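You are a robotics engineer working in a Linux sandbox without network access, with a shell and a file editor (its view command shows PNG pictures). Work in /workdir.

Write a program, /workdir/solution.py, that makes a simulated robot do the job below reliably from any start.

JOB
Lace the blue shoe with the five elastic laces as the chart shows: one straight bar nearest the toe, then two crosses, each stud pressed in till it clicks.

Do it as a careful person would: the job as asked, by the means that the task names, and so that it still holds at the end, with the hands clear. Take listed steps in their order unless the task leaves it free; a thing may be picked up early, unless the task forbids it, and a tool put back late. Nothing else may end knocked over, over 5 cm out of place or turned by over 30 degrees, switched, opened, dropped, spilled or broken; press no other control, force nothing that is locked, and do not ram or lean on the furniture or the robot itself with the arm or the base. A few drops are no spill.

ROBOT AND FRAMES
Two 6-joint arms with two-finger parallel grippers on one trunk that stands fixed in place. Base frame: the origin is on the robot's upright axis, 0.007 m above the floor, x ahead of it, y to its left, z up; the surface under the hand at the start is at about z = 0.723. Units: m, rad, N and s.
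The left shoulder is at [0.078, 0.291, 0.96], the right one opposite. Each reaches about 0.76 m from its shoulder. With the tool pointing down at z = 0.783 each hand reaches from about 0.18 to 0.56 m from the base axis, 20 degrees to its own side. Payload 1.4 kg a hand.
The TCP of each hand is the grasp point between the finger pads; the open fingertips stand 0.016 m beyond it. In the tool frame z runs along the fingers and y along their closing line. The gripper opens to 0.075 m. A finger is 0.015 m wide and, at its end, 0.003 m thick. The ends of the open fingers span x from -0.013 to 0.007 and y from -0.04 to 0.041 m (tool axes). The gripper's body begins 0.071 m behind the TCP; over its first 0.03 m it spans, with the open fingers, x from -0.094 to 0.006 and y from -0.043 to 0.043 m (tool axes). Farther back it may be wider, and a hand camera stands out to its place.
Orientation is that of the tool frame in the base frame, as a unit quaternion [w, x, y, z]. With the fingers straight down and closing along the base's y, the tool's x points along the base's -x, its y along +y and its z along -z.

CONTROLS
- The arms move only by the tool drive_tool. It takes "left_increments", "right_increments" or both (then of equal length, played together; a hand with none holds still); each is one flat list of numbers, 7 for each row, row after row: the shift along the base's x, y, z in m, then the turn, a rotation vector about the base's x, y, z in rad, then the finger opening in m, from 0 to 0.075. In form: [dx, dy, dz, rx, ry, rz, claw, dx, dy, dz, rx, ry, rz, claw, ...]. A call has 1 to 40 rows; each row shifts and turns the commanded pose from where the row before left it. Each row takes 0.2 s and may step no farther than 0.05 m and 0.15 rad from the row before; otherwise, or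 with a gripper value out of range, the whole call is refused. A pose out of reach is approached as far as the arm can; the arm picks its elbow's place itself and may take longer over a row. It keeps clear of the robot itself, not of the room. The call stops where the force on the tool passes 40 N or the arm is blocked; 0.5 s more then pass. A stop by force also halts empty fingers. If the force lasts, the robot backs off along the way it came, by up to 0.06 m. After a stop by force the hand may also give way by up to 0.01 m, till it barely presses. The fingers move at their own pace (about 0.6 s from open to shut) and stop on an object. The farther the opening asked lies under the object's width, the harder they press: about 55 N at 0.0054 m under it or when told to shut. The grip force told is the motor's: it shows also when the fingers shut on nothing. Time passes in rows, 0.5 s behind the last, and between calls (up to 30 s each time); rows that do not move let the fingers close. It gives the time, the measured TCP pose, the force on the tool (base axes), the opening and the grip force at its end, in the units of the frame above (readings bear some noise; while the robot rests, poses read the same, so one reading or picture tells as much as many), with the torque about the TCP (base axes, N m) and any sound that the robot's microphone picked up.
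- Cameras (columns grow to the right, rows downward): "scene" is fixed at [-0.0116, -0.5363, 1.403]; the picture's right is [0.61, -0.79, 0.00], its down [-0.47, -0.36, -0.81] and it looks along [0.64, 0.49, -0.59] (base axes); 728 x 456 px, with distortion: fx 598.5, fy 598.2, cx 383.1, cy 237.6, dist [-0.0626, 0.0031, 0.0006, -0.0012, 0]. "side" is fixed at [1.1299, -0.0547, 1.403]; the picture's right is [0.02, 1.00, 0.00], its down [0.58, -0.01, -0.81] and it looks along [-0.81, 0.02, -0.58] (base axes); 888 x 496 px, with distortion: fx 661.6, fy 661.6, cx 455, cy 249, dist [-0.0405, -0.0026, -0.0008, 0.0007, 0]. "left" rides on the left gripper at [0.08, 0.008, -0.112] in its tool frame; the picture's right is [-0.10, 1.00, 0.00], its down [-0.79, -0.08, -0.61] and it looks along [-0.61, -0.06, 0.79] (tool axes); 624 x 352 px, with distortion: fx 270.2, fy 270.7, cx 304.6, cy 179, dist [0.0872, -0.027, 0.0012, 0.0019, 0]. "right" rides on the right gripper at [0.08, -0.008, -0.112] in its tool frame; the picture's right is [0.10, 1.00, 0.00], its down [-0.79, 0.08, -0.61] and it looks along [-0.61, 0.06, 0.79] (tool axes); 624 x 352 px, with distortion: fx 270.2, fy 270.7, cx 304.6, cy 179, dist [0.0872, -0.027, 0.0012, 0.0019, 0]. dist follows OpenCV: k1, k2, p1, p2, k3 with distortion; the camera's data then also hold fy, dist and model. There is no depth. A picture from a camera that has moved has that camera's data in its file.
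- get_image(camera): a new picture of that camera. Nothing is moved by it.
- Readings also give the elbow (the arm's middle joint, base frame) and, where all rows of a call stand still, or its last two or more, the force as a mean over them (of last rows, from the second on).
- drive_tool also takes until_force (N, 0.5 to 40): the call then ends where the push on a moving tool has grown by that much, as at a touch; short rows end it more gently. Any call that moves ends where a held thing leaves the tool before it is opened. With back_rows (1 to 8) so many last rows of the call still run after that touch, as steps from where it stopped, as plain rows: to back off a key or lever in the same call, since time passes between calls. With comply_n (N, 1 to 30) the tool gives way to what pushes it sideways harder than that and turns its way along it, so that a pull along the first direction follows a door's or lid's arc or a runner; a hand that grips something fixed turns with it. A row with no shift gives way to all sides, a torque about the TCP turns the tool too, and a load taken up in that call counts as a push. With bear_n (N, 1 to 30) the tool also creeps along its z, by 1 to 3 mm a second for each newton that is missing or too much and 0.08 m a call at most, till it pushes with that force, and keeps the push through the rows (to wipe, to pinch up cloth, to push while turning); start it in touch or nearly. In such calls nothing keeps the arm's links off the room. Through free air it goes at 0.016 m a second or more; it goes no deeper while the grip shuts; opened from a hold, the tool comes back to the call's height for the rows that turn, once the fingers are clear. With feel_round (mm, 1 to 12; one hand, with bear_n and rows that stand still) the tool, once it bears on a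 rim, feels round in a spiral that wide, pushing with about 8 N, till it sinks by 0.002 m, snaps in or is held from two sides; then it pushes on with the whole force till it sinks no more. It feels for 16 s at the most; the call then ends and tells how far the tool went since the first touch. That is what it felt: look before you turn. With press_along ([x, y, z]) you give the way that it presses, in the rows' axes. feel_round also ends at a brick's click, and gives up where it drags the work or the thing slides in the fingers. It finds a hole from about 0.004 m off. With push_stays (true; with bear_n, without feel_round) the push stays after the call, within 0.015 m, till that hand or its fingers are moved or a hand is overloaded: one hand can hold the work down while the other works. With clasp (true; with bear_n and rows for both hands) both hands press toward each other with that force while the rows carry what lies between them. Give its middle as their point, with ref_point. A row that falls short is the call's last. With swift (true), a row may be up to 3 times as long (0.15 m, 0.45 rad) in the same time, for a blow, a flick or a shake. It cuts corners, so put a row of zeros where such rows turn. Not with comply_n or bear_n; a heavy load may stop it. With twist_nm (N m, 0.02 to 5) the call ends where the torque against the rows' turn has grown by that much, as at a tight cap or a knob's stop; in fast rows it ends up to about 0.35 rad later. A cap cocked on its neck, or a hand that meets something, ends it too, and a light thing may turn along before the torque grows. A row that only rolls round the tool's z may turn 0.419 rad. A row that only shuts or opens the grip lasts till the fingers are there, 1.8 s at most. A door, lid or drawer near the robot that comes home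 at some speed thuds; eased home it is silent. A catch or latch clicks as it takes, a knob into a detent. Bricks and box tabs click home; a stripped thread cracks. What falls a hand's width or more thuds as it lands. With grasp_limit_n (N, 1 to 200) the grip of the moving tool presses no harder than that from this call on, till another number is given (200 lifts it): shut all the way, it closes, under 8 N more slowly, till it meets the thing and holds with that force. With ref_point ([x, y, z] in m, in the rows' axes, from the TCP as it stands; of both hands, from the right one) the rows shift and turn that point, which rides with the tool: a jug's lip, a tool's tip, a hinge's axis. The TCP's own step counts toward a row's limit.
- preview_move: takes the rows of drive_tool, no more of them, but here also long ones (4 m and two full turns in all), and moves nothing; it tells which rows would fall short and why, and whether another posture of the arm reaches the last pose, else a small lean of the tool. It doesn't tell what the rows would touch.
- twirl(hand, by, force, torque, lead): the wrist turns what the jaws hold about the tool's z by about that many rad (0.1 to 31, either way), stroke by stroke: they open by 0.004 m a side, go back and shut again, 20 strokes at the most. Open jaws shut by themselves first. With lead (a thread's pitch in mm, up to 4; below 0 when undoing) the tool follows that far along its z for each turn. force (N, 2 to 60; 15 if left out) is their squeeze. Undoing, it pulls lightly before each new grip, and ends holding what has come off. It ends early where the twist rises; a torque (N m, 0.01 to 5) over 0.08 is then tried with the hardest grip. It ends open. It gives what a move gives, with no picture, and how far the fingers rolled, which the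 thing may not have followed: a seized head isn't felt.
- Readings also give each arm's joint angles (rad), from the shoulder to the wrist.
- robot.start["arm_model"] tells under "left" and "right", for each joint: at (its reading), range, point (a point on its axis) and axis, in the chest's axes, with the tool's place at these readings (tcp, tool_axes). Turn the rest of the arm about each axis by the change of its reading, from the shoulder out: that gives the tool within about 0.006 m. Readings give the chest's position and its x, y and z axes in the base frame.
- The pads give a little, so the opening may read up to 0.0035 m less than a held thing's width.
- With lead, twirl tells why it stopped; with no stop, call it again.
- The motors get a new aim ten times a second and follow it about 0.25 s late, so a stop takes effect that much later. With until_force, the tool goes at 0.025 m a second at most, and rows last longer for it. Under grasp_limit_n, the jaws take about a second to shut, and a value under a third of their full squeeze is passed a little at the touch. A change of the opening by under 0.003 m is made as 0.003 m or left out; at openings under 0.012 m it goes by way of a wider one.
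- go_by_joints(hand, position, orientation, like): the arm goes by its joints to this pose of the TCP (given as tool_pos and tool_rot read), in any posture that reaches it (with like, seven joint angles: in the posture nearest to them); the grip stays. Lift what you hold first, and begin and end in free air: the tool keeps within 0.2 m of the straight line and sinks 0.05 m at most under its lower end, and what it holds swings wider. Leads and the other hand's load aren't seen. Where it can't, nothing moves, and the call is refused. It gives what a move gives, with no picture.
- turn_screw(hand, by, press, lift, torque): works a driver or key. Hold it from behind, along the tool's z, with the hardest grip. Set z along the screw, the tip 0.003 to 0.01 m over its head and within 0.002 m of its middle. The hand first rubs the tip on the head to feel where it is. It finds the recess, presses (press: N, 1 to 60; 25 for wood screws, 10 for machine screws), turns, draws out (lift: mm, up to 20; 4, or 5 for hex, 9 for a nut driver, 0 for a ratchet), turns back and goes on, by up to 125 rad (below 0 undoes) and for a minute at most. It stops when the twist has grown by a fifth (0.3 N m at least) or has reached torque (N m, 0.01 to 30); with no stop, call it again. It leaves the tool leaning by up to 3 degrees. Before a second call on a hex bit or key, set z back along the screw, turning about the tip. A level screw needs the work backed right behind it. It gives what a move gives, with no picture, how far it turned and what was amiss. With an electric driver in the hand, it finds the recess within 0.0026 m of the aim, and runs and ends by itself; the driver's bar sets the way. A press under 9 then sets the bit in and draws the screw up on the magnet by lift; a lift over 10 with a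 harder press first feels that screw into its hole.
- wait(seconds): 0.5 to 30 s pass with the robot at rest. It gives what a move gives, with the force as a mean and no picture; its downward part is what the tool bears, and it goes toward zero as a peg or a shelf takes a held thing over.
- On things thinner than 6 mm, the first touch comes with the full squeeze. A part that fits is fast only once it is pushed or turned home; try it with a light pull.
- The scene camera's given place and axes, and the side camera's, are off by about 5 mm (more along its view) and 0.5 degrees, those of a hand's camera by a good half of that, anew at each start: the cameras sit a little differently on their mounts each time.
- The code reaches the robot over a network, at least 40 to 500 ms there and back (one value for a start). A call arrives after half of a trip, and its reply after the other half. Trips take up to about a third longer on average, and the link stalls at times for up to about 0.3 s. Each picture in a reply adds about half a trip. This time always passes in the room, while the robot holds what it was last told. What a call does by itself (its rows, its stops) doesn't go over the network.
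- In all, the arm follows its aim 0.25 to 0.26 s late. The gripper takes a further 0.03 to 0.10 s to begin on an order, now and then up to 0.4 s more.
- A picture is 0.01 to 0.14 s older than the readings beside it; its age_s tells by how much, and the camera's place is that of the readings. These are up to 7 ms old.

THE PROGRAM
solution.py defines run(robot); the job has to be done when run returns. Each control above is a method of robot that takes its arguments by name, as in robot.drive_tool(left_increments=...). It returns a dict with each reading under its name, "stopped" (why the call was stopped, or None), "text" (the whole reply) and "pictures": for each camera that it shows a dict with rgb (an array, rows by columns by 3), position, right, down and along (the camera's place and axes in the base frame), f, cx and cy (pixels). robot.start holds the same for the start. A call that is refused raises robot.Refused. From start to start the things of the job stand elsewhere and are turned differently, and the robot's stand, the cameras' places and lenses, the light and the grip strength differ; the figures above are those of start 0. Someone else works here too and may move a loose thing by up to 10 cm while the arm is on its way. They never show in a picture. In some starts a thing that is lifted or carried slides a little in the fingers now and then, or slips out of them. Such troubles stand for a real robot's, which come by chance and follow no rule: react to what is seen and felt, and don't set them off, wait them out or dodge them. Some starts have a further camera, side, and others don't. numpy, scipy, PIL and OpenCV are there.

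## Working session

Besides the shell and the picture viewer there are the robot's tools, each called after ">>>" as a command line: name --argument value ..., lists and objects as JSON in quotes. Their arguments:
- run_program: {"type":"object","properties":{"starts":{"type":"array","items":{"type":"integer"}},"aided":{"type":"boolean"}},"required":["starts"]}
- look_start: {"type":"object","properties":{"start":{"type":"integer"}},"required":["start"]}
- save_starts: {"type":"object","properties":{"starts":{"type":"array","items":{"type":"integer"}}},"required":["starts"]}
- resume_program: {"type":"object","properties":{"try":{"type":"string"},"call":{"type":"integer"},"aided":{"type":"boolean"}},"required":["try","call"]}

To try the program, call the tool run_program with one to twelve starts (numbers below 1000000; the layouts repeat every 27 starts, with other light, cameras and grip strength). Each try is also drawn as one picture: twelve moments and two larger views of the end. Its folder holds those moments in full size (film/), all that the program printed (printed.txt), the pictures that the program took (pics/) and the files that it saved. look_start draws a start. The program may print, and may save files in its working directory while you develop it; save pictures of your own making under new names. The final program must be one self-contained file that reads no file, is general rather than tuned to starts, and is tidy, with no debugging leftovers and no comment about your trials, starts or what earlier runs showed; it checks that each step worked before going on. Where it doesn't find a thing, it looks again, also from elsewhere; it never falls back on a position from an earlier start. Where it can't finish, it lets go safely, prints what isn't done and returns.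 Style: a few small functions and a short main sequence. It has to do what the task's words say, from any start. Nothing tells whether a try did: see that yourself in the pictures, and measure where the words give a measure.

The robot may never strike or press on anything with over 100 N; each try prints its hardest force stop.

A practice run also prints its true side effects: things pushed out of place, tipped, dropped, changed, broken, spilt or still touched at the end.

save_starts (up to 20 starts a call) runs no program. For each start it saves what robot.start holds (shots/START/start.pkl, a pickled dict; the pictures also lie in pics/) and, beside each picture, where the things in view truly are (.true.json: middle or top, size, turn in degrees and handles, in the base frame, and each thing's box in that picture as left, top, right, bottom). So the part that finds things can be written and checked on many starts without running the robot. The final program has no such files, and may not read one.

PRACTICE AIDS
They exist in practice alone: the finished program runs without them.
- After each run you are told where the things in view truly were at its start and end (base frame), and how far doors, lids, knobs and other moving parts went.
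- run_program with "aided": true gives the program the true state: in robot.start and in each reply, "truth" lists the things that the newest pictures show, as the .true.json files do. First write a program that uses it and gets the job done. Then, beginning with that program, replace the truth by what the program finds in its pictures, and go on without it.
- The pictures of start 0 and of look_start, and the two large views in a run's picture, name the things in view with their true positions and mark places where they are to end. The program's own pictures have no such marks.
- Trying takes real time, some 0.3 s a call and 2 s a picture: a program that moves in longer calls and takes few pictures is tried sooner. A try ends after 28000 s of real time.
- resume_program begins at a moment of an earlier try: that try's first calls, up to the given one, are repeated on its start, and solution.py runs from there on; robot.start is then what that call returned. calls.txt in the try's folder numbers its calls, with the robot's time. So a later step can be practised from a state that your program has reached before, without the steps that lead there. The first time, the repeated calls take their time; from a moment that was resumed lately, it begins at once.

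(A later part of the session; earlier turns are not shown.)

View /workdir/v/scene0.jpg

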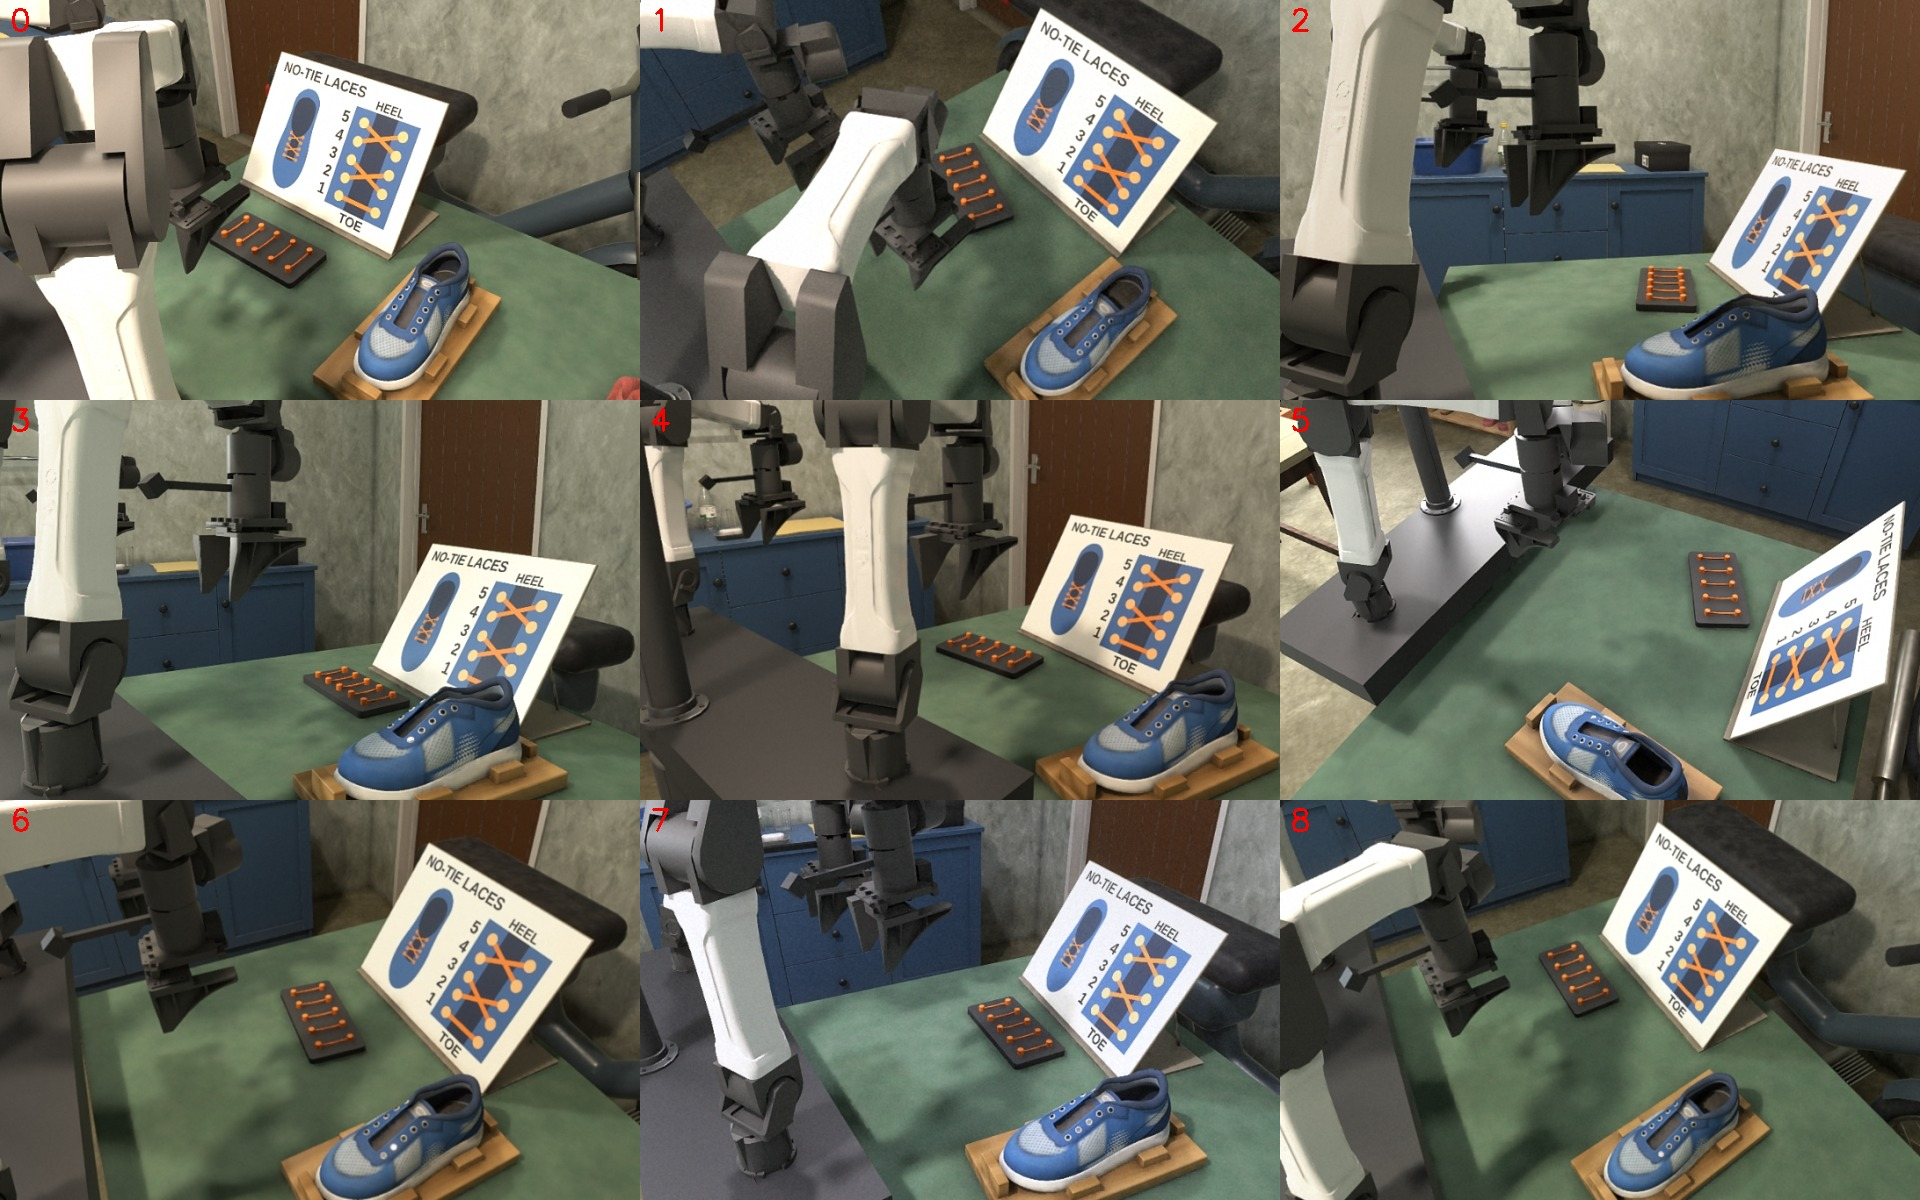

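```bash
cd /workdir; cat > /tmp/a.py <<'E'
import pickle,json,glob,numpy as np,cv2
def crop(s,c,x0,y0,w,h,k):
    d=pickle.load(open(f'shots/{s}/start.pkl','rb'))
    return cv2.resize(d['pictures'][c]['rgb'][y0:y0+h,x0:x0+w,::-1],None,fx=k,fy=k,interpolation=cv2.INTER_CUBIC)
a=np.hstack([crop(2,'scene',360,290,280,160,3),crop(3,'scene',330,290,280,160,3)])
b=np.hstack([crop(6,'scene',320,290,280,160,3),crop(2,'scene',120,90,280,160,3)])
cv2.imwrite('v/a.jpg',np.vstack([a,b]),[1,92])
for s in range(27):
    seen={}
    for f in glob.glob(f'shots/{s}/pics/*.true.json'):
        for t in json.load(open(f))['things']:
            seen[(t['name'],tuple(t.get('centre',t.get('top',[]))))]=t
    st=np.array([k[1] for k in seen if 'stud' in k[0]])
    print(s,len(st),st.mean(0).round(3),[ (t['yaw'],t['size']) for k,t in seen.items() if 'stud' in k[0]][0],[round(float(np.linalg.norm(np.subtract(t['corners'][0],t['corners'][2]))),4) for k,t in seen.items() if 'elastic' in k[0]], np.linalg.norm(st[0]-st[1]).round(4), np.linalg.norm(st[0]-st[2]).round(4))
E
python3 /tmp/a.py
```

```text
0 10 [0.537 0.052 0.74 ] (-90.0, [0.012, 0.012, 0.016]) [0.055, 0.055, 0.055, 0.054, 0.055] 0.061 0.042
1 10 [0.61  0.056 0.744] (-112.0, [0.012, 0.012, 0.016]) [0.0539, 0.0552, 0.0552, 0.0552, 0.0552] 0.0628 0.0422
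2 10 [0.621 0.175 0.754] (-121.0, [0.012, 0.012, 0.016]) [0.0547, 0.0547, 0.0547, 0.0547, 0.0547] 0.0619 0.0417
3 10 [ 0.618 -0.064  0.745] (-100.0, [0.012, 0.012, 0.016]) [0.0549, 0.0549, 0.0549, 0.0549, 0.0549] 0.062 0.0428
4 10 [ 0.567 -0.022  0.754] (-89.0, [0.012, 0.012, 0.016]) [0.055, 0.055, 0.055, 0.055, 0.055] 0.062 0.042
5 10 [0.565 0.142 0.756] (-65.0, [0.012, 0.012, 0.016]) [0.0541, 0.0541, 0.0541, 0.0546, 0.0546] 0.0622 0.042
6 10 [0.593 0.041 0.752] (-96.0, [0.012, 0.012, 0.016]) [0.0543, 0.0542, 0.0552, 0.0552, 0.0553] 0.0623 0.0422
7 10 [ 0.573 -0.115  0.756] (-98.0, [0.012, 0.012, 0.016]) [0.0546, 0.0546, 0.0546, 0.0546, 0.0545] 0.0626 0.0414
8 10 [0.564 0.134 0.743] (-89.0, [0.012, 0.012, 0.016]) [0.055, 0.055, 0.055, 0.055, 0.055] 0.062 0.042
9 10 [ 0.569 -0.033  0.739] (-105.0, [0.012, 0.012, 0.016]) [0.0551, 0.0548, 0.0548, 0.0548, 0.0548] 0.0621 0.0415
10 10 [0.591 0.107 0.75 ] (-81.0, [0.012, 0.012, 0.016]) [0.0546, 0.0547, 0.0556, 0.0547, 0.0546] 0.0618 0.0414
11 10 [0.572 0.14  0.753] (-89.0, [0.012, 0.012, 0.016]) [0.055, 0.055, 0.055, 0.055, 0.054] 0.062 0.041
12 10 [0.624 0.053 0.751] (-112.0, [0.012, 0.012, 0.016]) [0.0552, 0.0552, 0.0548, 0.0539, 0.0548] 0.0615 0.0422
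13 10 [0.653 0.056 0.744] (-106.0, [0.012, 0.012, 0.016]) [0.0554, 0.0551, 0.0541, 0.0551, 0.0551] 0.0624 0.0415
14 10 [0.6   0.017 0.751] (-123.0, [0.012, 0.012, 0.016]) [0.0549, 0.0549, 0.0549, 0.0549, 0.0555] 0.0621 0.0419
15 10 [ 0.562 -0.049  0.751] (-107.0, [0.012, 0.012, 0.016]) [0.0554, 0.0554, 0.0544, 0.0554, 0.0554] 0.0617 0.0418
16 10 [0.568 0.004 0.737] (-97.0, [0.012, 0.012, 0.016]) [0.0546, 0.0554, 0.0545, 0.0554, 0.0545] 0.0615 0.0423
17 10 [0.596 0.086 0.75 ] (-96.0, [0.012, 0.012, 0.016]) [0.0545, 0.0553, 0.0553, 0.0543, 0.0553] 0.0624 0.0423
18 10 [0.531 0.216 0.74 ] (-79.0, [0.012, 0.012, 0.016]) [0.0539, 0.0551, 0.0551, 0.0551, 0.0549] 0.0622 0.0418
19 10 [0.562 0.017 0.738] (-108.0, [0.012, 0.012, 0.016]) [0.0547, 0.0547, 0.0557, 0.0547, 0.0547] 0.062 0.0418
20 10 [ 0.561 -0.081  0.74 ] (-93.0, [0.012, 0.012, 0.016]) [0.0551, 0.0551, 0.0541, 0.0551, 0.0551] 0.0611 0.0421
21 10 [0.567 0.124 0.753] (-104.0, [0.012, 0.012, 0.016]) [0.0555, 0.0548, 0.0548, 0.0546, 0.0548] 0.0618 0.0412
22 10 [0.604 0.028 0.737] (-89.0, [0.012, 0.012, 0.016]) [0.055, 0.055, 0.055, 0.055, 0.055] 0.062 0.042
23 10 [0.594 0.031 0.739] (-87.0, [0.012, 0.012, 0.016]) [0.0551, 0.0551, 0.0541, 0.0541, 0.0551] 0.0621 0.042
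24 10 [0.554 0.052 0.75 ] (-85.0, [0.012, 0.012, 0.016]) [0.0552, 0.0552, 0.0552, 0.0553, 0.0553] 0.0613 0.0412
25 10 [0.567 0.045 0.744] (-85.0, [0.012, 0.012, 0.016]) [0.0552, 0.0552, 0.0551, 0.0551, 0.0551] 0.0622 0.0422
26 10 [0.608 0.032 0.74 ] (-112.0, [0.012, 0.012, 0.016]) [0.0548, 0.0548, 0.0552, 0.0552, 0.0552] 0.0615 0.0422
```

View /workdir/v/a.jpg

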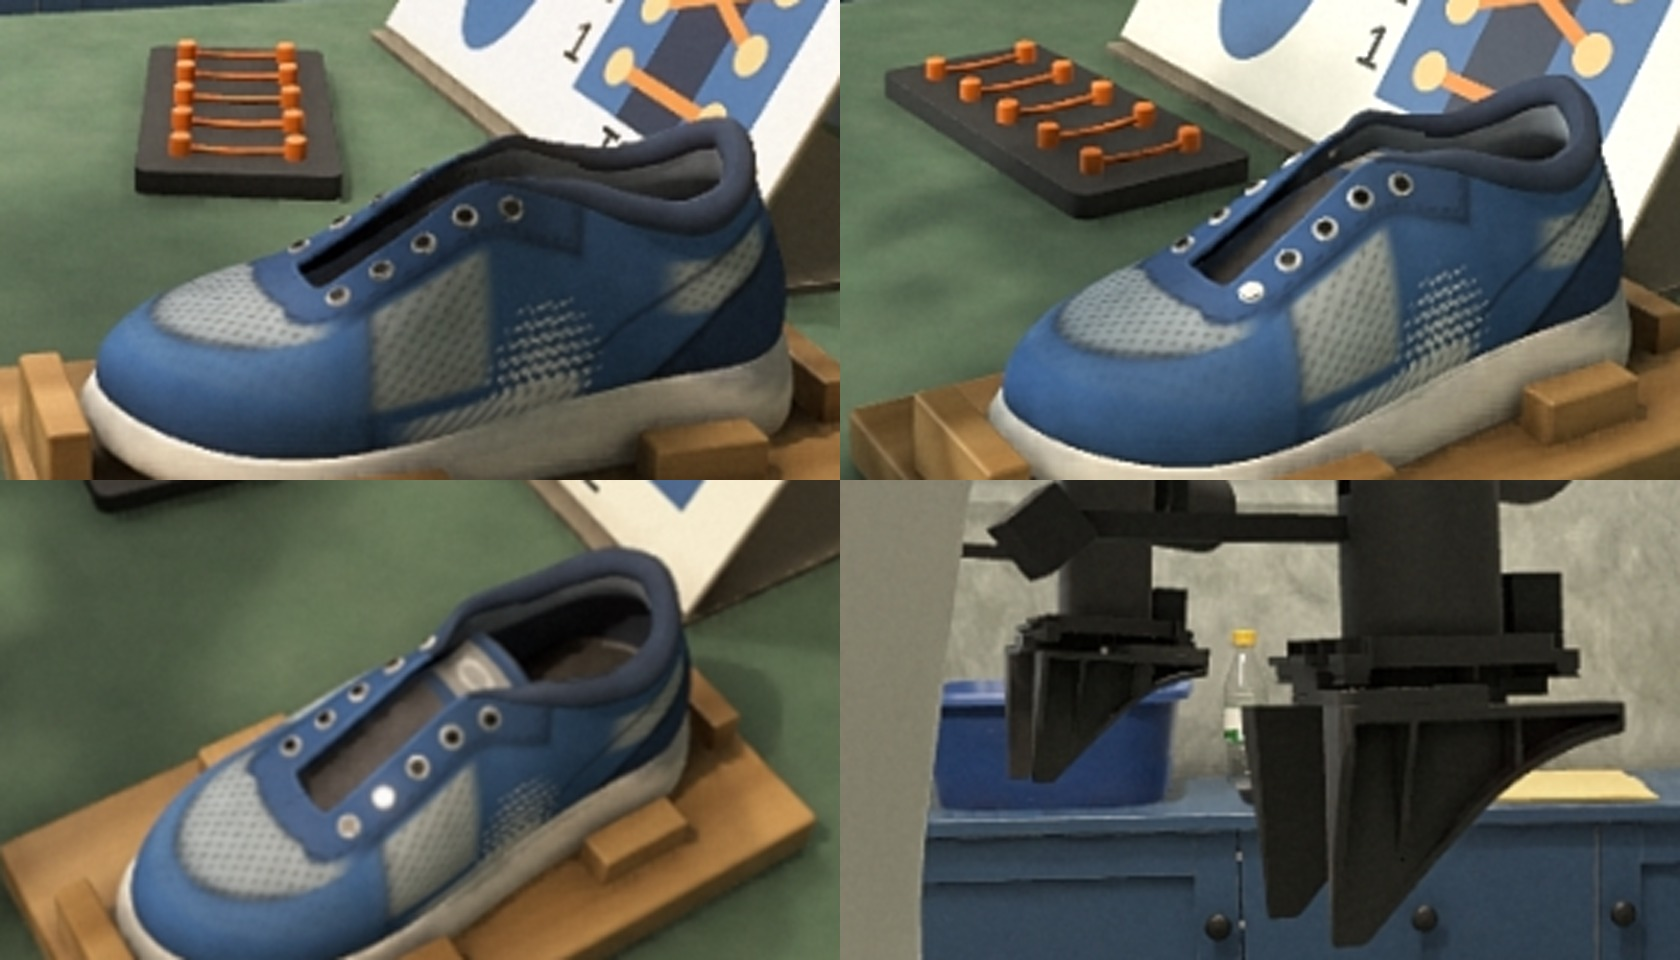

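>>> look_start --start 6

```text
time: 0.0
left_tool_pos: [0.3017, 0.1452, 0.9926]
left_tool_rot: [0.003, 0.006, 1.0, 0.004]
left_force: [-1.6, 0.2, -0.1]
left_ft_torque: [0.0, -0.02, -0.03]
left_grip_width: 0.0749
left_gripper_force: 0.0
left_joint angles: [0.503, 0.202, 0.0, 1.55, 1.389, 1.581, 0.49]
left_elbow: [0.1239, 0.2651, 1.2189]
right_tool_pos: [0.3079, -0.1227, 0.9939]
right_tool_rot: [-0.003, -0.007, 1.0, 0.006]
right_force: [-0.2, 0.7, 0.2]
right_ft_torque: [0.03, 0.0, 0.01]
right_grip_width: 0.0749
right_gripper_force: 0.1
right_joint angles: [0.539, 0.269, 0.0, 1.464, 1.408, 1.557, 0.527]
right_elbow: [0.1371, -0.254, 1.214]
chest position: [-0.0, 0.0001, 0.9602]
chest axes: [[1.0, 0.0, 0.0], [0.0, 1.0, 0.0], [0.0, 0.0, 1.0]]
pictures: runs/003_start6/pics/000_scene.png, runs/003_start6/pics/000_right.png, runs/003_start6/pics/000_left.png, runs/003_start6/pics/000_side.png
```

View /workdir/runs/003_start6/pics/000_scene.png

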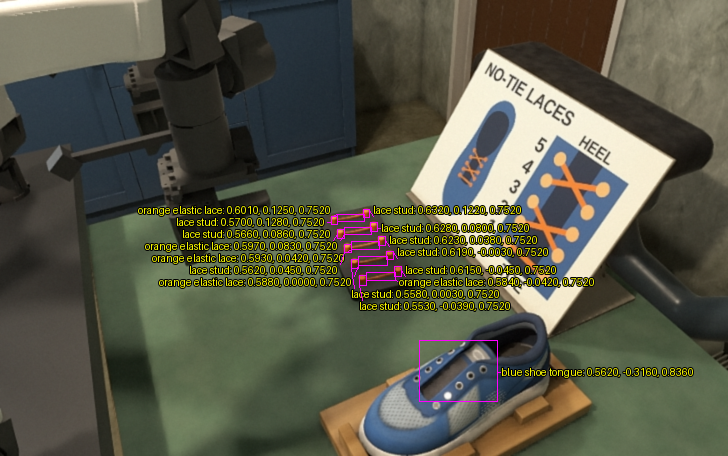

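```bash
cd /workdir; mkdir -p dev; cat > dev/lib0.py <<'E'
import pickle, time
import numpy as np, cv2
from scipy.spatial.transform import Rotation as Rot
np.set_printoptions(precision=4, suppress=True, linewidth=200)
LOG=[]
def unit(v):
    v=np.asarray(v,float); return v/np.linalg.norm(v)
def frame(z,x):
    z=unit(z); x=unit(np.asarray(x,float)-z*np.dot(x,z)); return np.column_stack([x,np.cross(z,x),z])
def rv(v): return Rot.from_rotvec(v).as_matrix()
def lg(R): return Rot.from_matrix(R).as_rotvec()
class Arm:
    def __init__(s,robot,side):
        s.robot,s.side=robot,side; s.take(robot.start); s.cp,s.cR=s.p.copy(),s.R.copy(); s.claw=0.075 if s.w>0.07 else (0.0 if s.r[side+'_gripper_force']>5 else s.w)
    def take(s,r):
        s.r=r; s.p=np.array(r[s.side+'_tool_pos']); s.R=Rot.from_quat(r[s.side+'_tool_rot'],scalar_first=True).as_matrix()
        s.f=np.array(r[s.side+'_force']); s.w=r[s.side+'_grip_width']; s.q=np.array(r[s.side+'_joint angles'])
    def go(s,p=None,R=None,claw=None,step=0.03,turn=0.12,hold=0,tag='',**kw):
        p=s.cp if p is None else np.asarray(p,float); R=s.cR if R is None else R
        if claw is not None: s.claw=claw
        d=p-s.cp; w=lg(R@s.cR.T)
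        n=int(max(1,np.ceil(np.linalg.norm(d)/step),np.ceil(np.linalg.norm(w)/turn)))
        rows=[[*(d/n),*(w/n),s.claw]]*n+[[0]*6+[s.claw]]*hold
        t=time.time()
        for i in range(0,len(rows),40):
            r=s.robot.drive_tool(**{s.side+'_increments':[float(x) for x in np.ravel(rows[i:i+40])]},**kw)
        s.take(r); s.cp,s.cR=p.copy(),R.copy()
        extra=[l for l in r['text'].split('\n') if not l.startswith(('left_','right_','chest','time'))]
        print(tag,'t',r['time'],'cmd',p,'err mm',((s.p-p)*1e3).round(1),'deg',np.degrees(lg(s.R@R.T)).round(1),'F',s.f,'w',s.w,r[s.side+'_gripper_force'],r['stopped'],extra,list(r.get('pictures',{})))
        return r
def shot(robot,cam,tag):
    r=robot.get_image(camera=cam); LOG.append((tag,cam,r)); return r
def save():
    pickle.dump(LOG,open('log.pkl','wb'))
E
cat > dev/e1.py <<'E'
def run(robot):
    try: main(robot)
    finally: save()
def main(robot):
    a=Arm(robot,'right')
    T=robot.start['truth']
    T=T['things'] if isinstance(T,dict) else T
    print([t['name'] for t in T])
    tg=[t for t in T if 'tongue' in t['name']][0]
    piv=np.array(tg['pivot']); h=np.array(tg['centre'])-piv; h[2]=0; h=unit(h); l=np.array([-h[1],h[0],0]); Z=np.array([0,0,1.])
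    c=piv+h*0.045+Z*0.03
    for k,(fw,sd,dist) in enumerate([(0,0,0.09),(0,0,0.05),(0.4,0.5,0.05),(0.4,-0.5,0.05),(-0.4,0,0.05)]):
        z=unit(-Z+fw*h+sd*l)
        a.go(c-z*dist,frame(z,-h),tag='view')
        a.go(tag='still')
        r=shot(robot,'right',f'view{k}')
        if k==1: print(r['text'],r.keys(),r.get('truth'))
    for w in (0.04,0.02,0.0,0.03):
        a.go(claw=w,hold=2); shot(robot,'right',f'w{w}')
    st=np.array([t['centre'] for t in T if 'stud' in t['name']])
    i=np.argmin(np.linalg.norm(st[:,:2]-[0.06,-0.3],axis=1)); s=st[i]
    j=np.argmin(abs(np.linalg.norm(st-s,axis=1)-0.062)); d=unit(st[j]-s)
    print('stud',s,d)
    R=frame(-Z,-d)
    a.go(a.cp+Z*0.03)
    a.go(s+Z*0.13,R); shot(robot,'right','h0')
    a.go(s+Z*0.06); shot(robot,'right','h1')
    a.go(s+Z*0.035); shot(robot,'right','h2');shot(robot,'side','h2');shot(robot,'scene','h2')
    for dd in ([0.002,0,0],[0.002,0,0],[0.002,0,0],[-0.002,0,0],[-0.002,0,0],[-0.002,0,0],[0,0.002,0],[0,0.002,0],[0,0.002,0],[0,-0.002,0],[0,-0.002,0],[0,-0.002,0]):
        a.go(a.cp+dd,tag='small'); shot(robot,'right','s')
E
cat dev/lib0.py dev/e1.py > solution.py
```

```text
(no output)
```

>>> run_program --starts '[7]' --aided true

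```text
start 7: the program ran to its end; ended at 42 s after 56 calls; force stops 0; side effects: elastic a is still touched; elastic a is still touched; picture: runs/004_start7/film.png
truly, at the start (base frame, m): orange elastic lace middle [0.585, -0.032, 0.756]; lace stud middle [0.554, -0.028, 0.756], turned -98.0 degrees; lace stud middle [0.616, -0.037, 0.756], turned 82.0 degrees; orange elastic lace middle [0.579, -0.074, 0.756]; lace stud middle [0.548, -0.069, 0.756], turned -98.0 degrees; lace stud middle [0.61, -0.078, 0.756], turned 82.0 degrees; orange elastic lace middle [0.573, -0.115, 0.756]; lace stud middle [0.542, -0.111, 0.756], turned -98.0 degrees; lace stud middle [0.604, -0.12, 0.756], turned 82.0 degrees; orange elastic lace middle [0.567, -0.157, 0.756]; lace stud middle [0.536, -0.152, 0.756], turned -98.0 degrees; lace stud middle [0.598, -0.161, 0.756], turned 82.0 degrees; orange elastic lace middle [0.561, -0.199, 0.756]; lace stud middle [0.53, -0.194, 0.756], turned -98.0 degrees; lace stud middle [0.592, -0.203, 0.756], turned 82.0 degrees; blue shoe tongue middle [0.456, -0.444, 0.84], turned to -6.5 degrees (shut -43.0, open 0.0)
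truly, at the end (base frame, m): orange elastic lace middle [0.585, -0.032, 0.756]; lace stud middle [0.554, -0.028, 0.756], turned -98.0 degrees; lace stud middle [0.616, -0.037, 0.756], turned 82.0 degrees; orange elastic lace middle [0.579, -0.074, 0.756]; lace stud middle [0.548, -0.069, 0.756], turned -98.0 degrees; lace stud middle [0.61, -0.078, 0.756], turned 82.0 degrees; orange elastic lace middle [0.573, -0.115, 0.756]; lace stud middle [0.542, -0.111, 0.756], turned -98.0 degrees; lace stud middle [0.604, -0.12, 0.756], turned 82.0 degrees; orange elastic lace middle [0.567, -0.157, 0.756]; lace stud middle [0.536, -0.152, 0.756], turned -98.0 degrees; lace stud middle [0.598, -0.161, 0.756], turned 82.0 degrees; orange elastic lace middle [0.561, -0.199, 0.756]; lace stud middle [0.53, -0.194, 0.756], turned -99.0 degrees; lace stud middle [0.592, -0.203, 0.756], turned 82.0 degrees; lace holder middle [0.573, -0.115, 0.746], turned -98.0 degrees
truly, parts that move: blue shoe tongue turns from -43 (shut) to 0 (open) degrees: -6.5 at the start, -6.5 to -6.5 on the way, -6.5 at the end
 0.6] F [0.8 0.8 1.1] w 0.0299 0.0 None ["right joints allow a turn about the tool's z of: [1.571, -2.443]"] []
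small t 29.7 cmd [ 0.532 -0.194  0.791] err mm [-11.3  14.  -15.3] deg [ -9.3 -12.7   0.6] F [-3.8 -1.   1.5] w 0.0299 0.0 None ["right joints allow a turn about the tool's z of: [1.571, -2.443]"] []
small t 30.8 cmd [ 0.534 -0.194  0.791] err mm [-14.5  13.8 -17.8] deg [ -9.3 -12.3   0.6] F [-7.8 -2.5  2.2] w 0.0299 0.1 None ["right joints allow a turn about the tool's z of: [1.571, -2.443]"] []
small t 31.9 cmd [ 0.536 -0.194  0.791] err mm [-14.4  14.1 -18.7] deg [ -9.3 -12.5   0.6] F [-10.   -2.6   1.8] w 0.0299 0.0 None ["right joints allow a turn about the tool's z of: [1.571, -2.443]"] []
small t 33.0 cmd [ 0.534 -0.194  0.791] err mm [-12.5  14.1 -18.7] deg [ -9.3 -12.5   0.6] F [-6.9 -2.2  1.2] w 0.0299 0.0 None ["right joints allow a turn about the tool's z of: [1.571, -2.443]"] []
small t 34.2 cmd [ 0.532 -0.194  0.791] err mm [-10.7  14.1 -18.6] deg [ -9.3 -12.5   0.6] F [-0.8 -0.2  1.1] w 0.0299 0.0 None ["right joints allow a turn about the tool's z of: [1.571, -2.443]"] []
small t 35.3 cmd [ 0.53  -0.194  0.791] err mm [ -8.8  14.1 -18.7] deg [ -9.3 -12.5   0.6] F [3.3 1.5 1.5] w 0.0299 0.0 None ["right joints allow a turn about the tool's z of: [1.571, -2.443]"] []
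small t 36.4 cmd [ 0.53  -0.192  0.791] err mm [ -9.   12.7 -18.7] deg [ -9.4 -12.6   0.5] F [3.3 0.5 2.7] w 0.0299 0.0 None ["right joints allow a turn about the tool's z of: [1.571, -2.443]"] []
small t 37.5 cmd [ 0.53  -0.19   0.791] err mm [ -9.2  11.7 -18.5] deg [ -9.4 -12.6   0.4] F [2.2 0.  2.3] w 0.0299 0.0 None ["right joints allow a turn about the tool's z of: [1.571, -2.618]"] []
small t 38.6 cmd [ 0.53  -0.188  0.791] err mm [ -9.2  10.6 -18.8] deg [ -9.4 -12.7   0.3] F [-0.8 -1.6  2.1] w 0.0299 0.1 None ["right joints allow a turn about the tool's z of: [1.571, -2.618]"] []
small t 39.7 cmd [ 0.53  -0.19   0.791] err mm [ -9.   12.3 -18.7] deg [ -9.4 -12.7   0.3] F [-0.4 -0.5  2.2] w 0.0299 0.2 None ["right joints allow a turn about the tool's z of: [1.571, -2.618]"] []
small t 40.8 cmd [ 0.53  -0.192  0.791] err mm [ -8.8  13.  -18.8] deg [ -9.4 -12.7   0.2] F [2.6 1.4 1.4] w 0.0299 0.1 None ["right joints allow a turn about the tool's z of: [1.571, -2.443]"] []
small t 42.0 cmd [ 0.53  -0.194  0.791] err mm [ -8.7  14.2 -18.7] deg [ -9.4 -12.6   0. ] F [4.3 1.8 3.1] w 0.0299 0.1 None ["right joints allow a turn about the tool's z of: [1.571, -2.443]"] []
```

```bash
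cd /workdir; ls runs/004_start7 runs/004_start7/*/ | head -80 | tr '\n' ' '; sed 's/\["right joints.*//' runs/004_start7/printed.txt | cut -c1-900 | head -50; head -c 1200 runs/004_start7/calls.txt
```

```text
runs/004_start7: calls.txt film film.png log.pkl pics printed.txt solution.py  runs/004_start7/film/: 00_0s.png 01_5s.png 02_11s.png 03_11s.png 04_17s.png 05_22s.png 06_27s.png 07_29s.png 08_34s.png 09_34s.png 10_40s.png 11_42s.png  runs/004_start7/pics/: 000_left.json 000_left.png 000_right.json 000_right.png 000_scene.json 000_scene.png 000_side.json 000_side.png 003_right.json 003_right.png 007_right.json 007_right.png 010_right.json 010_right.png 014_right.json 014_right.png 017_right.json 017_right.png 020_right.json 020_right.png 022_right.json 022_right.png 024_right.json 024_right.png 027_right.json 027_right.png 030_right.json 030_right.png 033_right.json 033_right.png 035_right.json 035_right.png 036_side.json 036_side.png 037_scene.json 037_scene.png 039_right.json 039_right.png 041_right.json 041_right.png 043_right.json 043_right.png 045_right.json 045_right.png 048_right.json 048_right.png 050_right.json 050_right.png 052_right.json 052_right.png 054_right.json 054_right.png 056_right.json 056_right.png 059_right.json 059_right.png ['orange elastic lace', 'lace stud', 'lace stud', 'orange elastic lace', 'lace stud', 'lace stud', 'orange elastic lace', 'lace stud', 'lace stud', 'orange elastic lace', 'lace stud', 'lace stud', 'orange elastic lace', 'lace stud', 'lace stud', 'blue shoe tongue']
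view t 2.9 cmd [ 0.4462 -0.4422  0.938 ] err mm [1.1 1.8 1.5] deg [-0.2 -1.  -0.9] F [-8.8  3.3 -3.9] w 0.075 0.0 None 
still t 3.8 cmd [ 0.4462 -0.4422  0.938 ] err mm [-1.3  1.9  3.1] deg [ 0.1 -0.4 -0.8] F [-10.2   3.5  -3.4] w 0.075 0.1 None 
view t 5.0 cmd [ 0.4462 -0.4422  0.898 ] err mm [-2.4  1.9 12.2] deg [ 0.2 -0.  -0.6] F [-0.2 -0.4  2.1] w 0.075 0.1 None 
still t 5.9 cmd [ 0.4462 -0.4422  0.898 ] err mm [ 1.9  0.6 11.2] deg [-0.2 -1.  -0.8] F [ 1.1 -0.7  2.3] w 0.075 0.0 None 
taken dict_keys(['stopped', 'text', 'taken', 'truth', 'pictures']) [{'name': 'orange elastic lace', 'centre': [0.585, -0.032, 0.756], 'corners': [[0.612, -0.036, 0.756], [0.612, -0.036, 0.756], [0.558, -0.028, 0.756], [0.558, -0.028, 0.756]], 'top_z': 0.756}, {'name': 'lace stud', 'centre': [0.554, -0.028, 0.756], 'size': [0.012, 0.012, 0.016], 'yaw': -98.0, 'tilt': 0, 'foot_top_z': [0.748, 0.764]}, {'name': 'lace stud', 'centre': [0.616, -0.037, 0.756], 'size': [0.012, 0.012, 0.016], 'yaw': 82.0, 'tilt': 0, 'foot_top_z': [0.748, 0.764]}, {'name': 'orange elastic lace', 'centre': [0.579, -0.074, 0.756], 'corners': [[0.606, -0.078, 0.756], [0.606, -0.078, 0.756], [0.552, -0.07, 0.756], [0.552, -0.07, 0.756]], 'top_z': 0.756}, {'name': 'lace stud', 'centre': [0.548, -0.069, 0.756], 'size': [0.012, 0.012, 0.016], 'yaw': -98.0, 'tilt': 0, 'foot_top_z': [0.748, 0.764]}, {'name': 'lace stud', 
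view t 7.8 cmd [ 0.4259 -0.4598  0.8901] err mm [ -6.8  -2.4 -12.4] deg [-0.6  4.3 -1. ] F [ 6.8 -5.4  0.4] w 0.075 0.1 None 
still t 8.7 cmd [ 0.4259 -0.4598  0.8901] err mm [-2.1 -1.6 -8.8] deg [-0.1  2.2 -0.5] F [ 6.2 -5.1 -0.4] w 0.075 0.0 None 
view t 11.2 cmd [ 0.4335 -0.4184  0.8901] err mm [ 3.   6.8 -1.2] deg [2.6 0.5 1.6] F [2.9 0.  1.2] w 0.075 0.0 None 
still t 12.1 cmd [ 0.4335 -0.4184  0.8901] err mm [2.2 2.7 0.7] deg [1.1 0.4 1. ] F [ 4.2 -0.3  1.2] w 0.075 0.0 None 
view t 14.2 cmd [ 0.4645 -0.4456  0.8944] err mm [-6.9  6.9  1.2] deg [-11.9 -13.    3. ] F [-12.9   2.8  -2.9] w 0.075 0.0 None ['right hand out of reach, approached as far as the arm can: row 6 (row 6: joint 4 at its end (1 is at the shoulder); short by 0.004 m and 0.052 rad)', "right joints allow a turn about the tool's z of: [2.094, -1.92]"] []
still t 15.0 cmd [ 0.4645 -0.4456  0.8944] err mm [-10.7   9.    1.6] deg [-11.2 -11.9   3. ] F [-11.6   3.3  -2. ] w 0.075 0.1 None 
 t 16.7 cmd [ 0.4645 -0.4456  0.8944] err mm [-10.5   8.9   1.4] deg [-11.2 -12.    3. ] F [-5.3  2.1 -0.7] w 0.04 0.1 None 
 t 18.4 cmd [ 0.4645 -0.4456  0.8944] err mm [-10.6   8.9   1.5] deg [-11.2 -11.9   3. ] F [-7.3  2.1 -0.8] w 0.02 0.0 None 
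 t 20.2 cmd [ 0.4645 -0.4456  0.8944] err mm [-10.5   8.9   1.4] deg [-11.2 -12.    3. ] F [-5.2  1.4 -0.2] w 0.0 39.0 None 
 t 21.9 cmd [ 0.4645 -0.4456  0.8944] err mm [-10.6   8.9   1.5] deg [-11.2 -11.9   3. ] F [-6.8  1.1  0. ] w 0.0299 0.1 None 
stud [ 0.53  -0.194  0.756] [ 0.9896 -0.1437  0.    ]
 t 23.0 cmd [ 0.4645 -0.4456  0.9244] err mm [-12.4   9.5 -27.6] deg [-11.  -11.4   3. ] F [-6.1  1.9 -2.2] w 0.0299 0.0 None ['right hand out of reach, approached as far as the arm can: row 1 (row 1: joint 4 at its end (1 is at the shoulder); short by 0.009 m and 0.0 rad)', "right joints allow a turn about the tool's z of: [2.094, -1.92]"] []
 t 25.5 cmd [ 0.53  -0.194  0.886] err mm [-17.8  11.6 -17.8] deg [ -9.1 -11.6   1.4] F [-8.7 -2.6 -0.4] w 0.0299 0.0 None 
 t 27.0 cmd [ 0.53  -0.194  0.816] err mm [-14.6  12.8 -14.2] deg [ -9.6 -11.8   0.7] F [0.3 0.3 1.6] w 0.0299 0.0 None 
 t 28.1 cmd [ 0.53  -0.194  0.791] err mm [-11.4  13.3 -14. ] deg [ -9.4 -12.2   0.6] F [0.8 0.8 1.1] w 0.0299 0.0 None 
small t 29.7 cmd [ 0.532 -0.194  0.791] err mm [-11.3  14.  -15.3] deg [ -9.3 -12.7   0.6] F [-3.8 -1.   1.5] w 0.0299 0.0 None 
small t 30.8 cmd [ 0.534 -0.194  0.791] err mm [-14.5  13.8 -17.8] deg [ -9.3 -12.3   0.6] F [-7.8 -2.5  2.2] w 0.0299 0.1 None 
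small t 31.9 cmd [ 0.536 -0.194  0.791] err mm [-14.4  14.1 -18.7] deg [ -9.3 -12.5   0.6] F [-10.   -2.6   1.8] w 0.0299 0.0 None 
small t 33.0 cmd [ 0.534 -0.194  0.791] err mm [-12.5  14.1 -18.7] deg [ -9.3 -12.5   0.6] F [-6.9 -2.2  1.2] w 0.0299 0.0 None 
small t 34.2 cmd [ 0.532 -0.194  0.791] err mm [-10.7  14.1 -18.6] deg [ -9.3 -12.5   0.6] F [-0.8 -0.2  1.1] w 0.0299 0.0 None 
small t 35.3 cmd [ 0.53  -0.194  0.791] err mm [ -8.8  14.1 -18.7] deg [ -9.3 -12.5   0.6] F [3.3 1.5 1.5] w 0.0299 0.0 None 
small t 36.4 cmd [ 0.53  -0.192  0.791] err mm [ -9.   12.7 -18.7] deg [ -9.4 -12.6   0.5] F [3.3 0.5 2.7] w 0.0299 0.0 None 
small t 37.5 cmd [ 0.53  -0.19   0.791] err mm [ -9.2  11.7 -18.5] deg [ -9.4 -12.6   0.4] F [2.2 0.  2.3] w 0.0299 0.0 None 
small t 38.6 cmd [ 0.53  -0.188  0.791] err mm [ -9.2  10.6 -18.8] deg [ -9.4 -12.7   0.3] F [-0.8 -1.6  2.1] w 0.0299 0.1 None 
small t 39.7 cmd [ 0.53  -0.19   0.791] err mm [ -9.   12.3 -18.7] deg [ -9.4 -12.7   0.3] F [-0.4 -0.5  2.2] w 0.0299 0.2 None 
small t 40.8 cmd [ 0.53  -0.192  0.791] err mm [ -8.8  13.  -18.8] deg [ -9.4 -12.7   0.2] F [2.6 1.4 1.4] w 0.0299 0.1 None 
small t 42.0 cmd [ 0.53  -0.194  0.791] err mm [ -8.7  14.2 -18.7] deg [ -9.4 -12.6   0. ] F [4.3 1.8 3.1] w 0.0299 0.1 None 
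1 2.9 s drive_tool
2 3.8 s drive_tool
3 3.9 s get_image
4 5.0 s drive_tool
5 5.9 s drive_tool
6 6.1 s get_image
7 7.8 s drive_tool
8 8.7 s drive_tool
9 8.8 s get_image
10 11.2 s drive_tool
11 12.1 s drive_tool
12 12.2 s get_image
13 14.2 s drive_tool
14 15.0 s drive_tool
15 15.2 s get_image
16 16.7 s drive_tool
17 16.9 s get_image
18 18.4 s drive_tool
19 18.6 s get_image
20 20.2 s drive_tool
21 20.3 s get_image
22 21.9 s drive_tool
23 22.0 s get_image
24 23.0 s drive_tool
25 25.5 s drive_tool
26 25.6 s get_image
27 27.0 s drive_tool
28 27.1 s get_image
29 28.1 s drive_tool
30 28.3 s get_image
31 28.5 s get_image
32 28.8 s get_image
33 29.7 s drive_tool
34 29.9 s get_image
35 30.8 s drive_tool
36 31.0 s get_image
37 31.9 s drive_tool
38 32.1 s get_image
39 33.0 s drive_tool
40 33.2 s get_image
41 34.2 s drive_tool
42 34.3 s get_image
43 35.3 s drive_tool
44 35.4 s get_image
45 36.4 s drive_tool
46 36.5 s get_image
47 37.5 s drive_tool
48 37.6 s get_image
49 38.6 s drive_tool
50 38.7 s get_image
51 39.7 s drive_tool
52 39.9 s get_image
53 40.8 s drive_tool
54 41.0 s get_image
55 42.0 s drive_tool
56 42.1 s get_image
```

View /workdir/runs/004_start7/film.png

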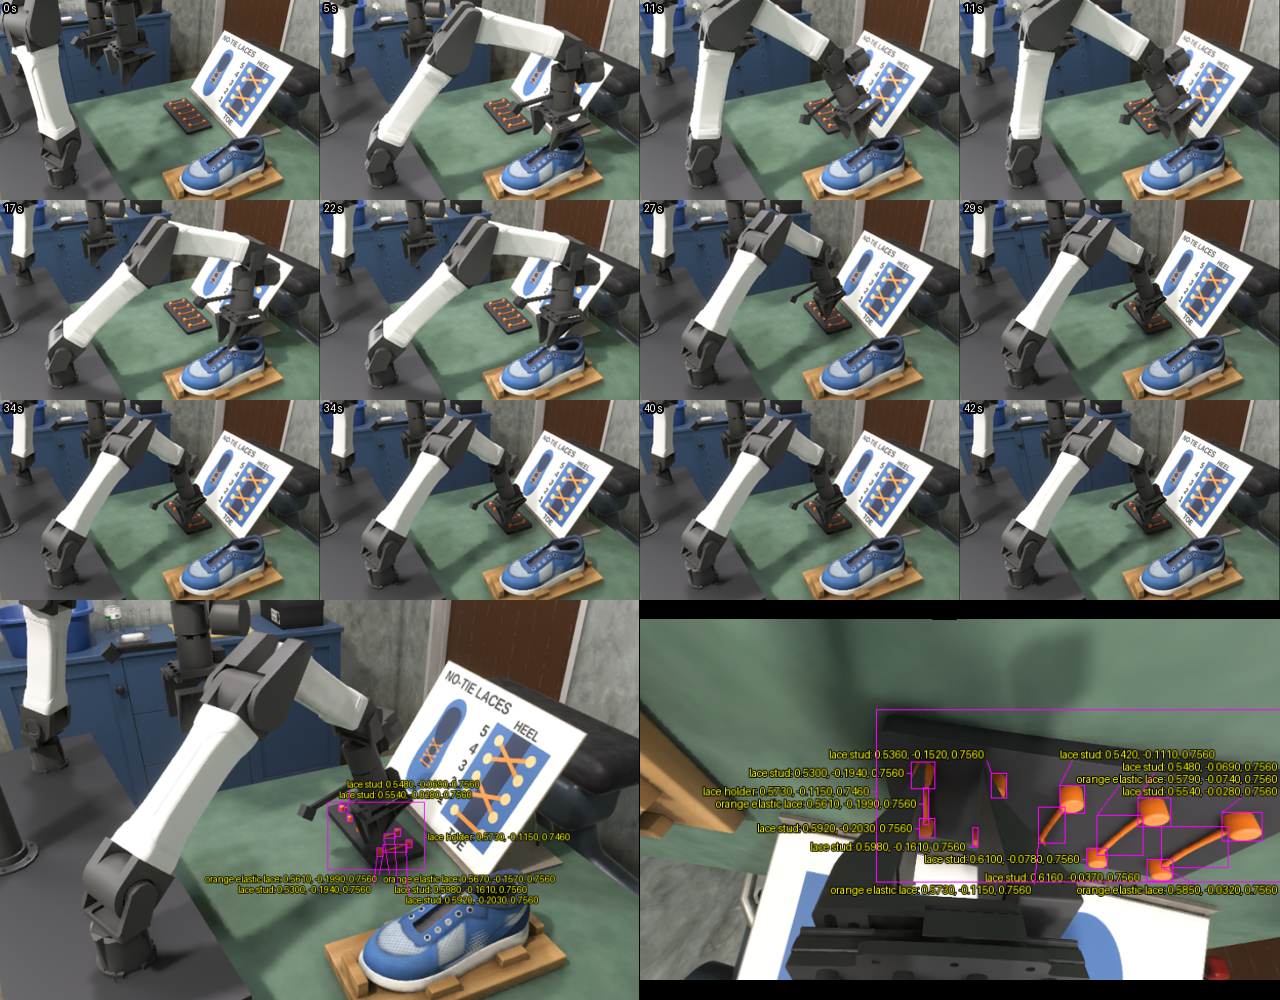

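```bash
cd /workdir; cat > dev/mont.py <<'E'
import sys,pickle,cv2,numpy as np,re
def mont(ims,cols,out):
    h=max(i.shape[0] for i in ims); w=max(i.shape[1] for i in ims)
    rows=(len(ims)+cols-1)//cols
    M=np.zeros((rows*h,cols*w,3),np.uint8)
    for k,i in enumerate(ims): M[k//cols*h:k//cols*h+i.shape[0],k%cols*w:k%cols*w+i.shape[1]]=i
    cv2.imwrite(out,M,[1,90])
if __name__=='__main__':
    L=pickle.load(open(sys.argv[1]+'/log.pkl','rb')); pat=sys.argv[2]; cols=int(sys.argv[3]); k=float(sys.argv[4])
    box=list(map(int,sys.argv[5].split(','))) if len(sys.argv)>5 else None
    ims=[]
    for n,(tag,cam,r) in enumerate(L):
        if cam and re.fullmatch(pat,f'{n}:{tag}:{cam}'):
            im=r['pictures'][cam]['rgb'][:,:,::-1]
            if box: im=im[box[1]:box[1]+box[3],box[0]:box[0]+box[2]]
            im=cv2.resize(im,None,fx=k,fy=k,interpolation=cv2.INTER_CUBIC)
            cv2.putText(im,f'{n}:{tag}',(3,14),0,0.5,(0,255,255),1); ims.append(im)
    mont(ims,cols,'v/a.jpg')
E
python3 dev/mont.py runs/004_start7 '.*:(view[0-3]|w0.0|w0.02):right' 2 2 110,40,400,240
```

```text
(no output)
```

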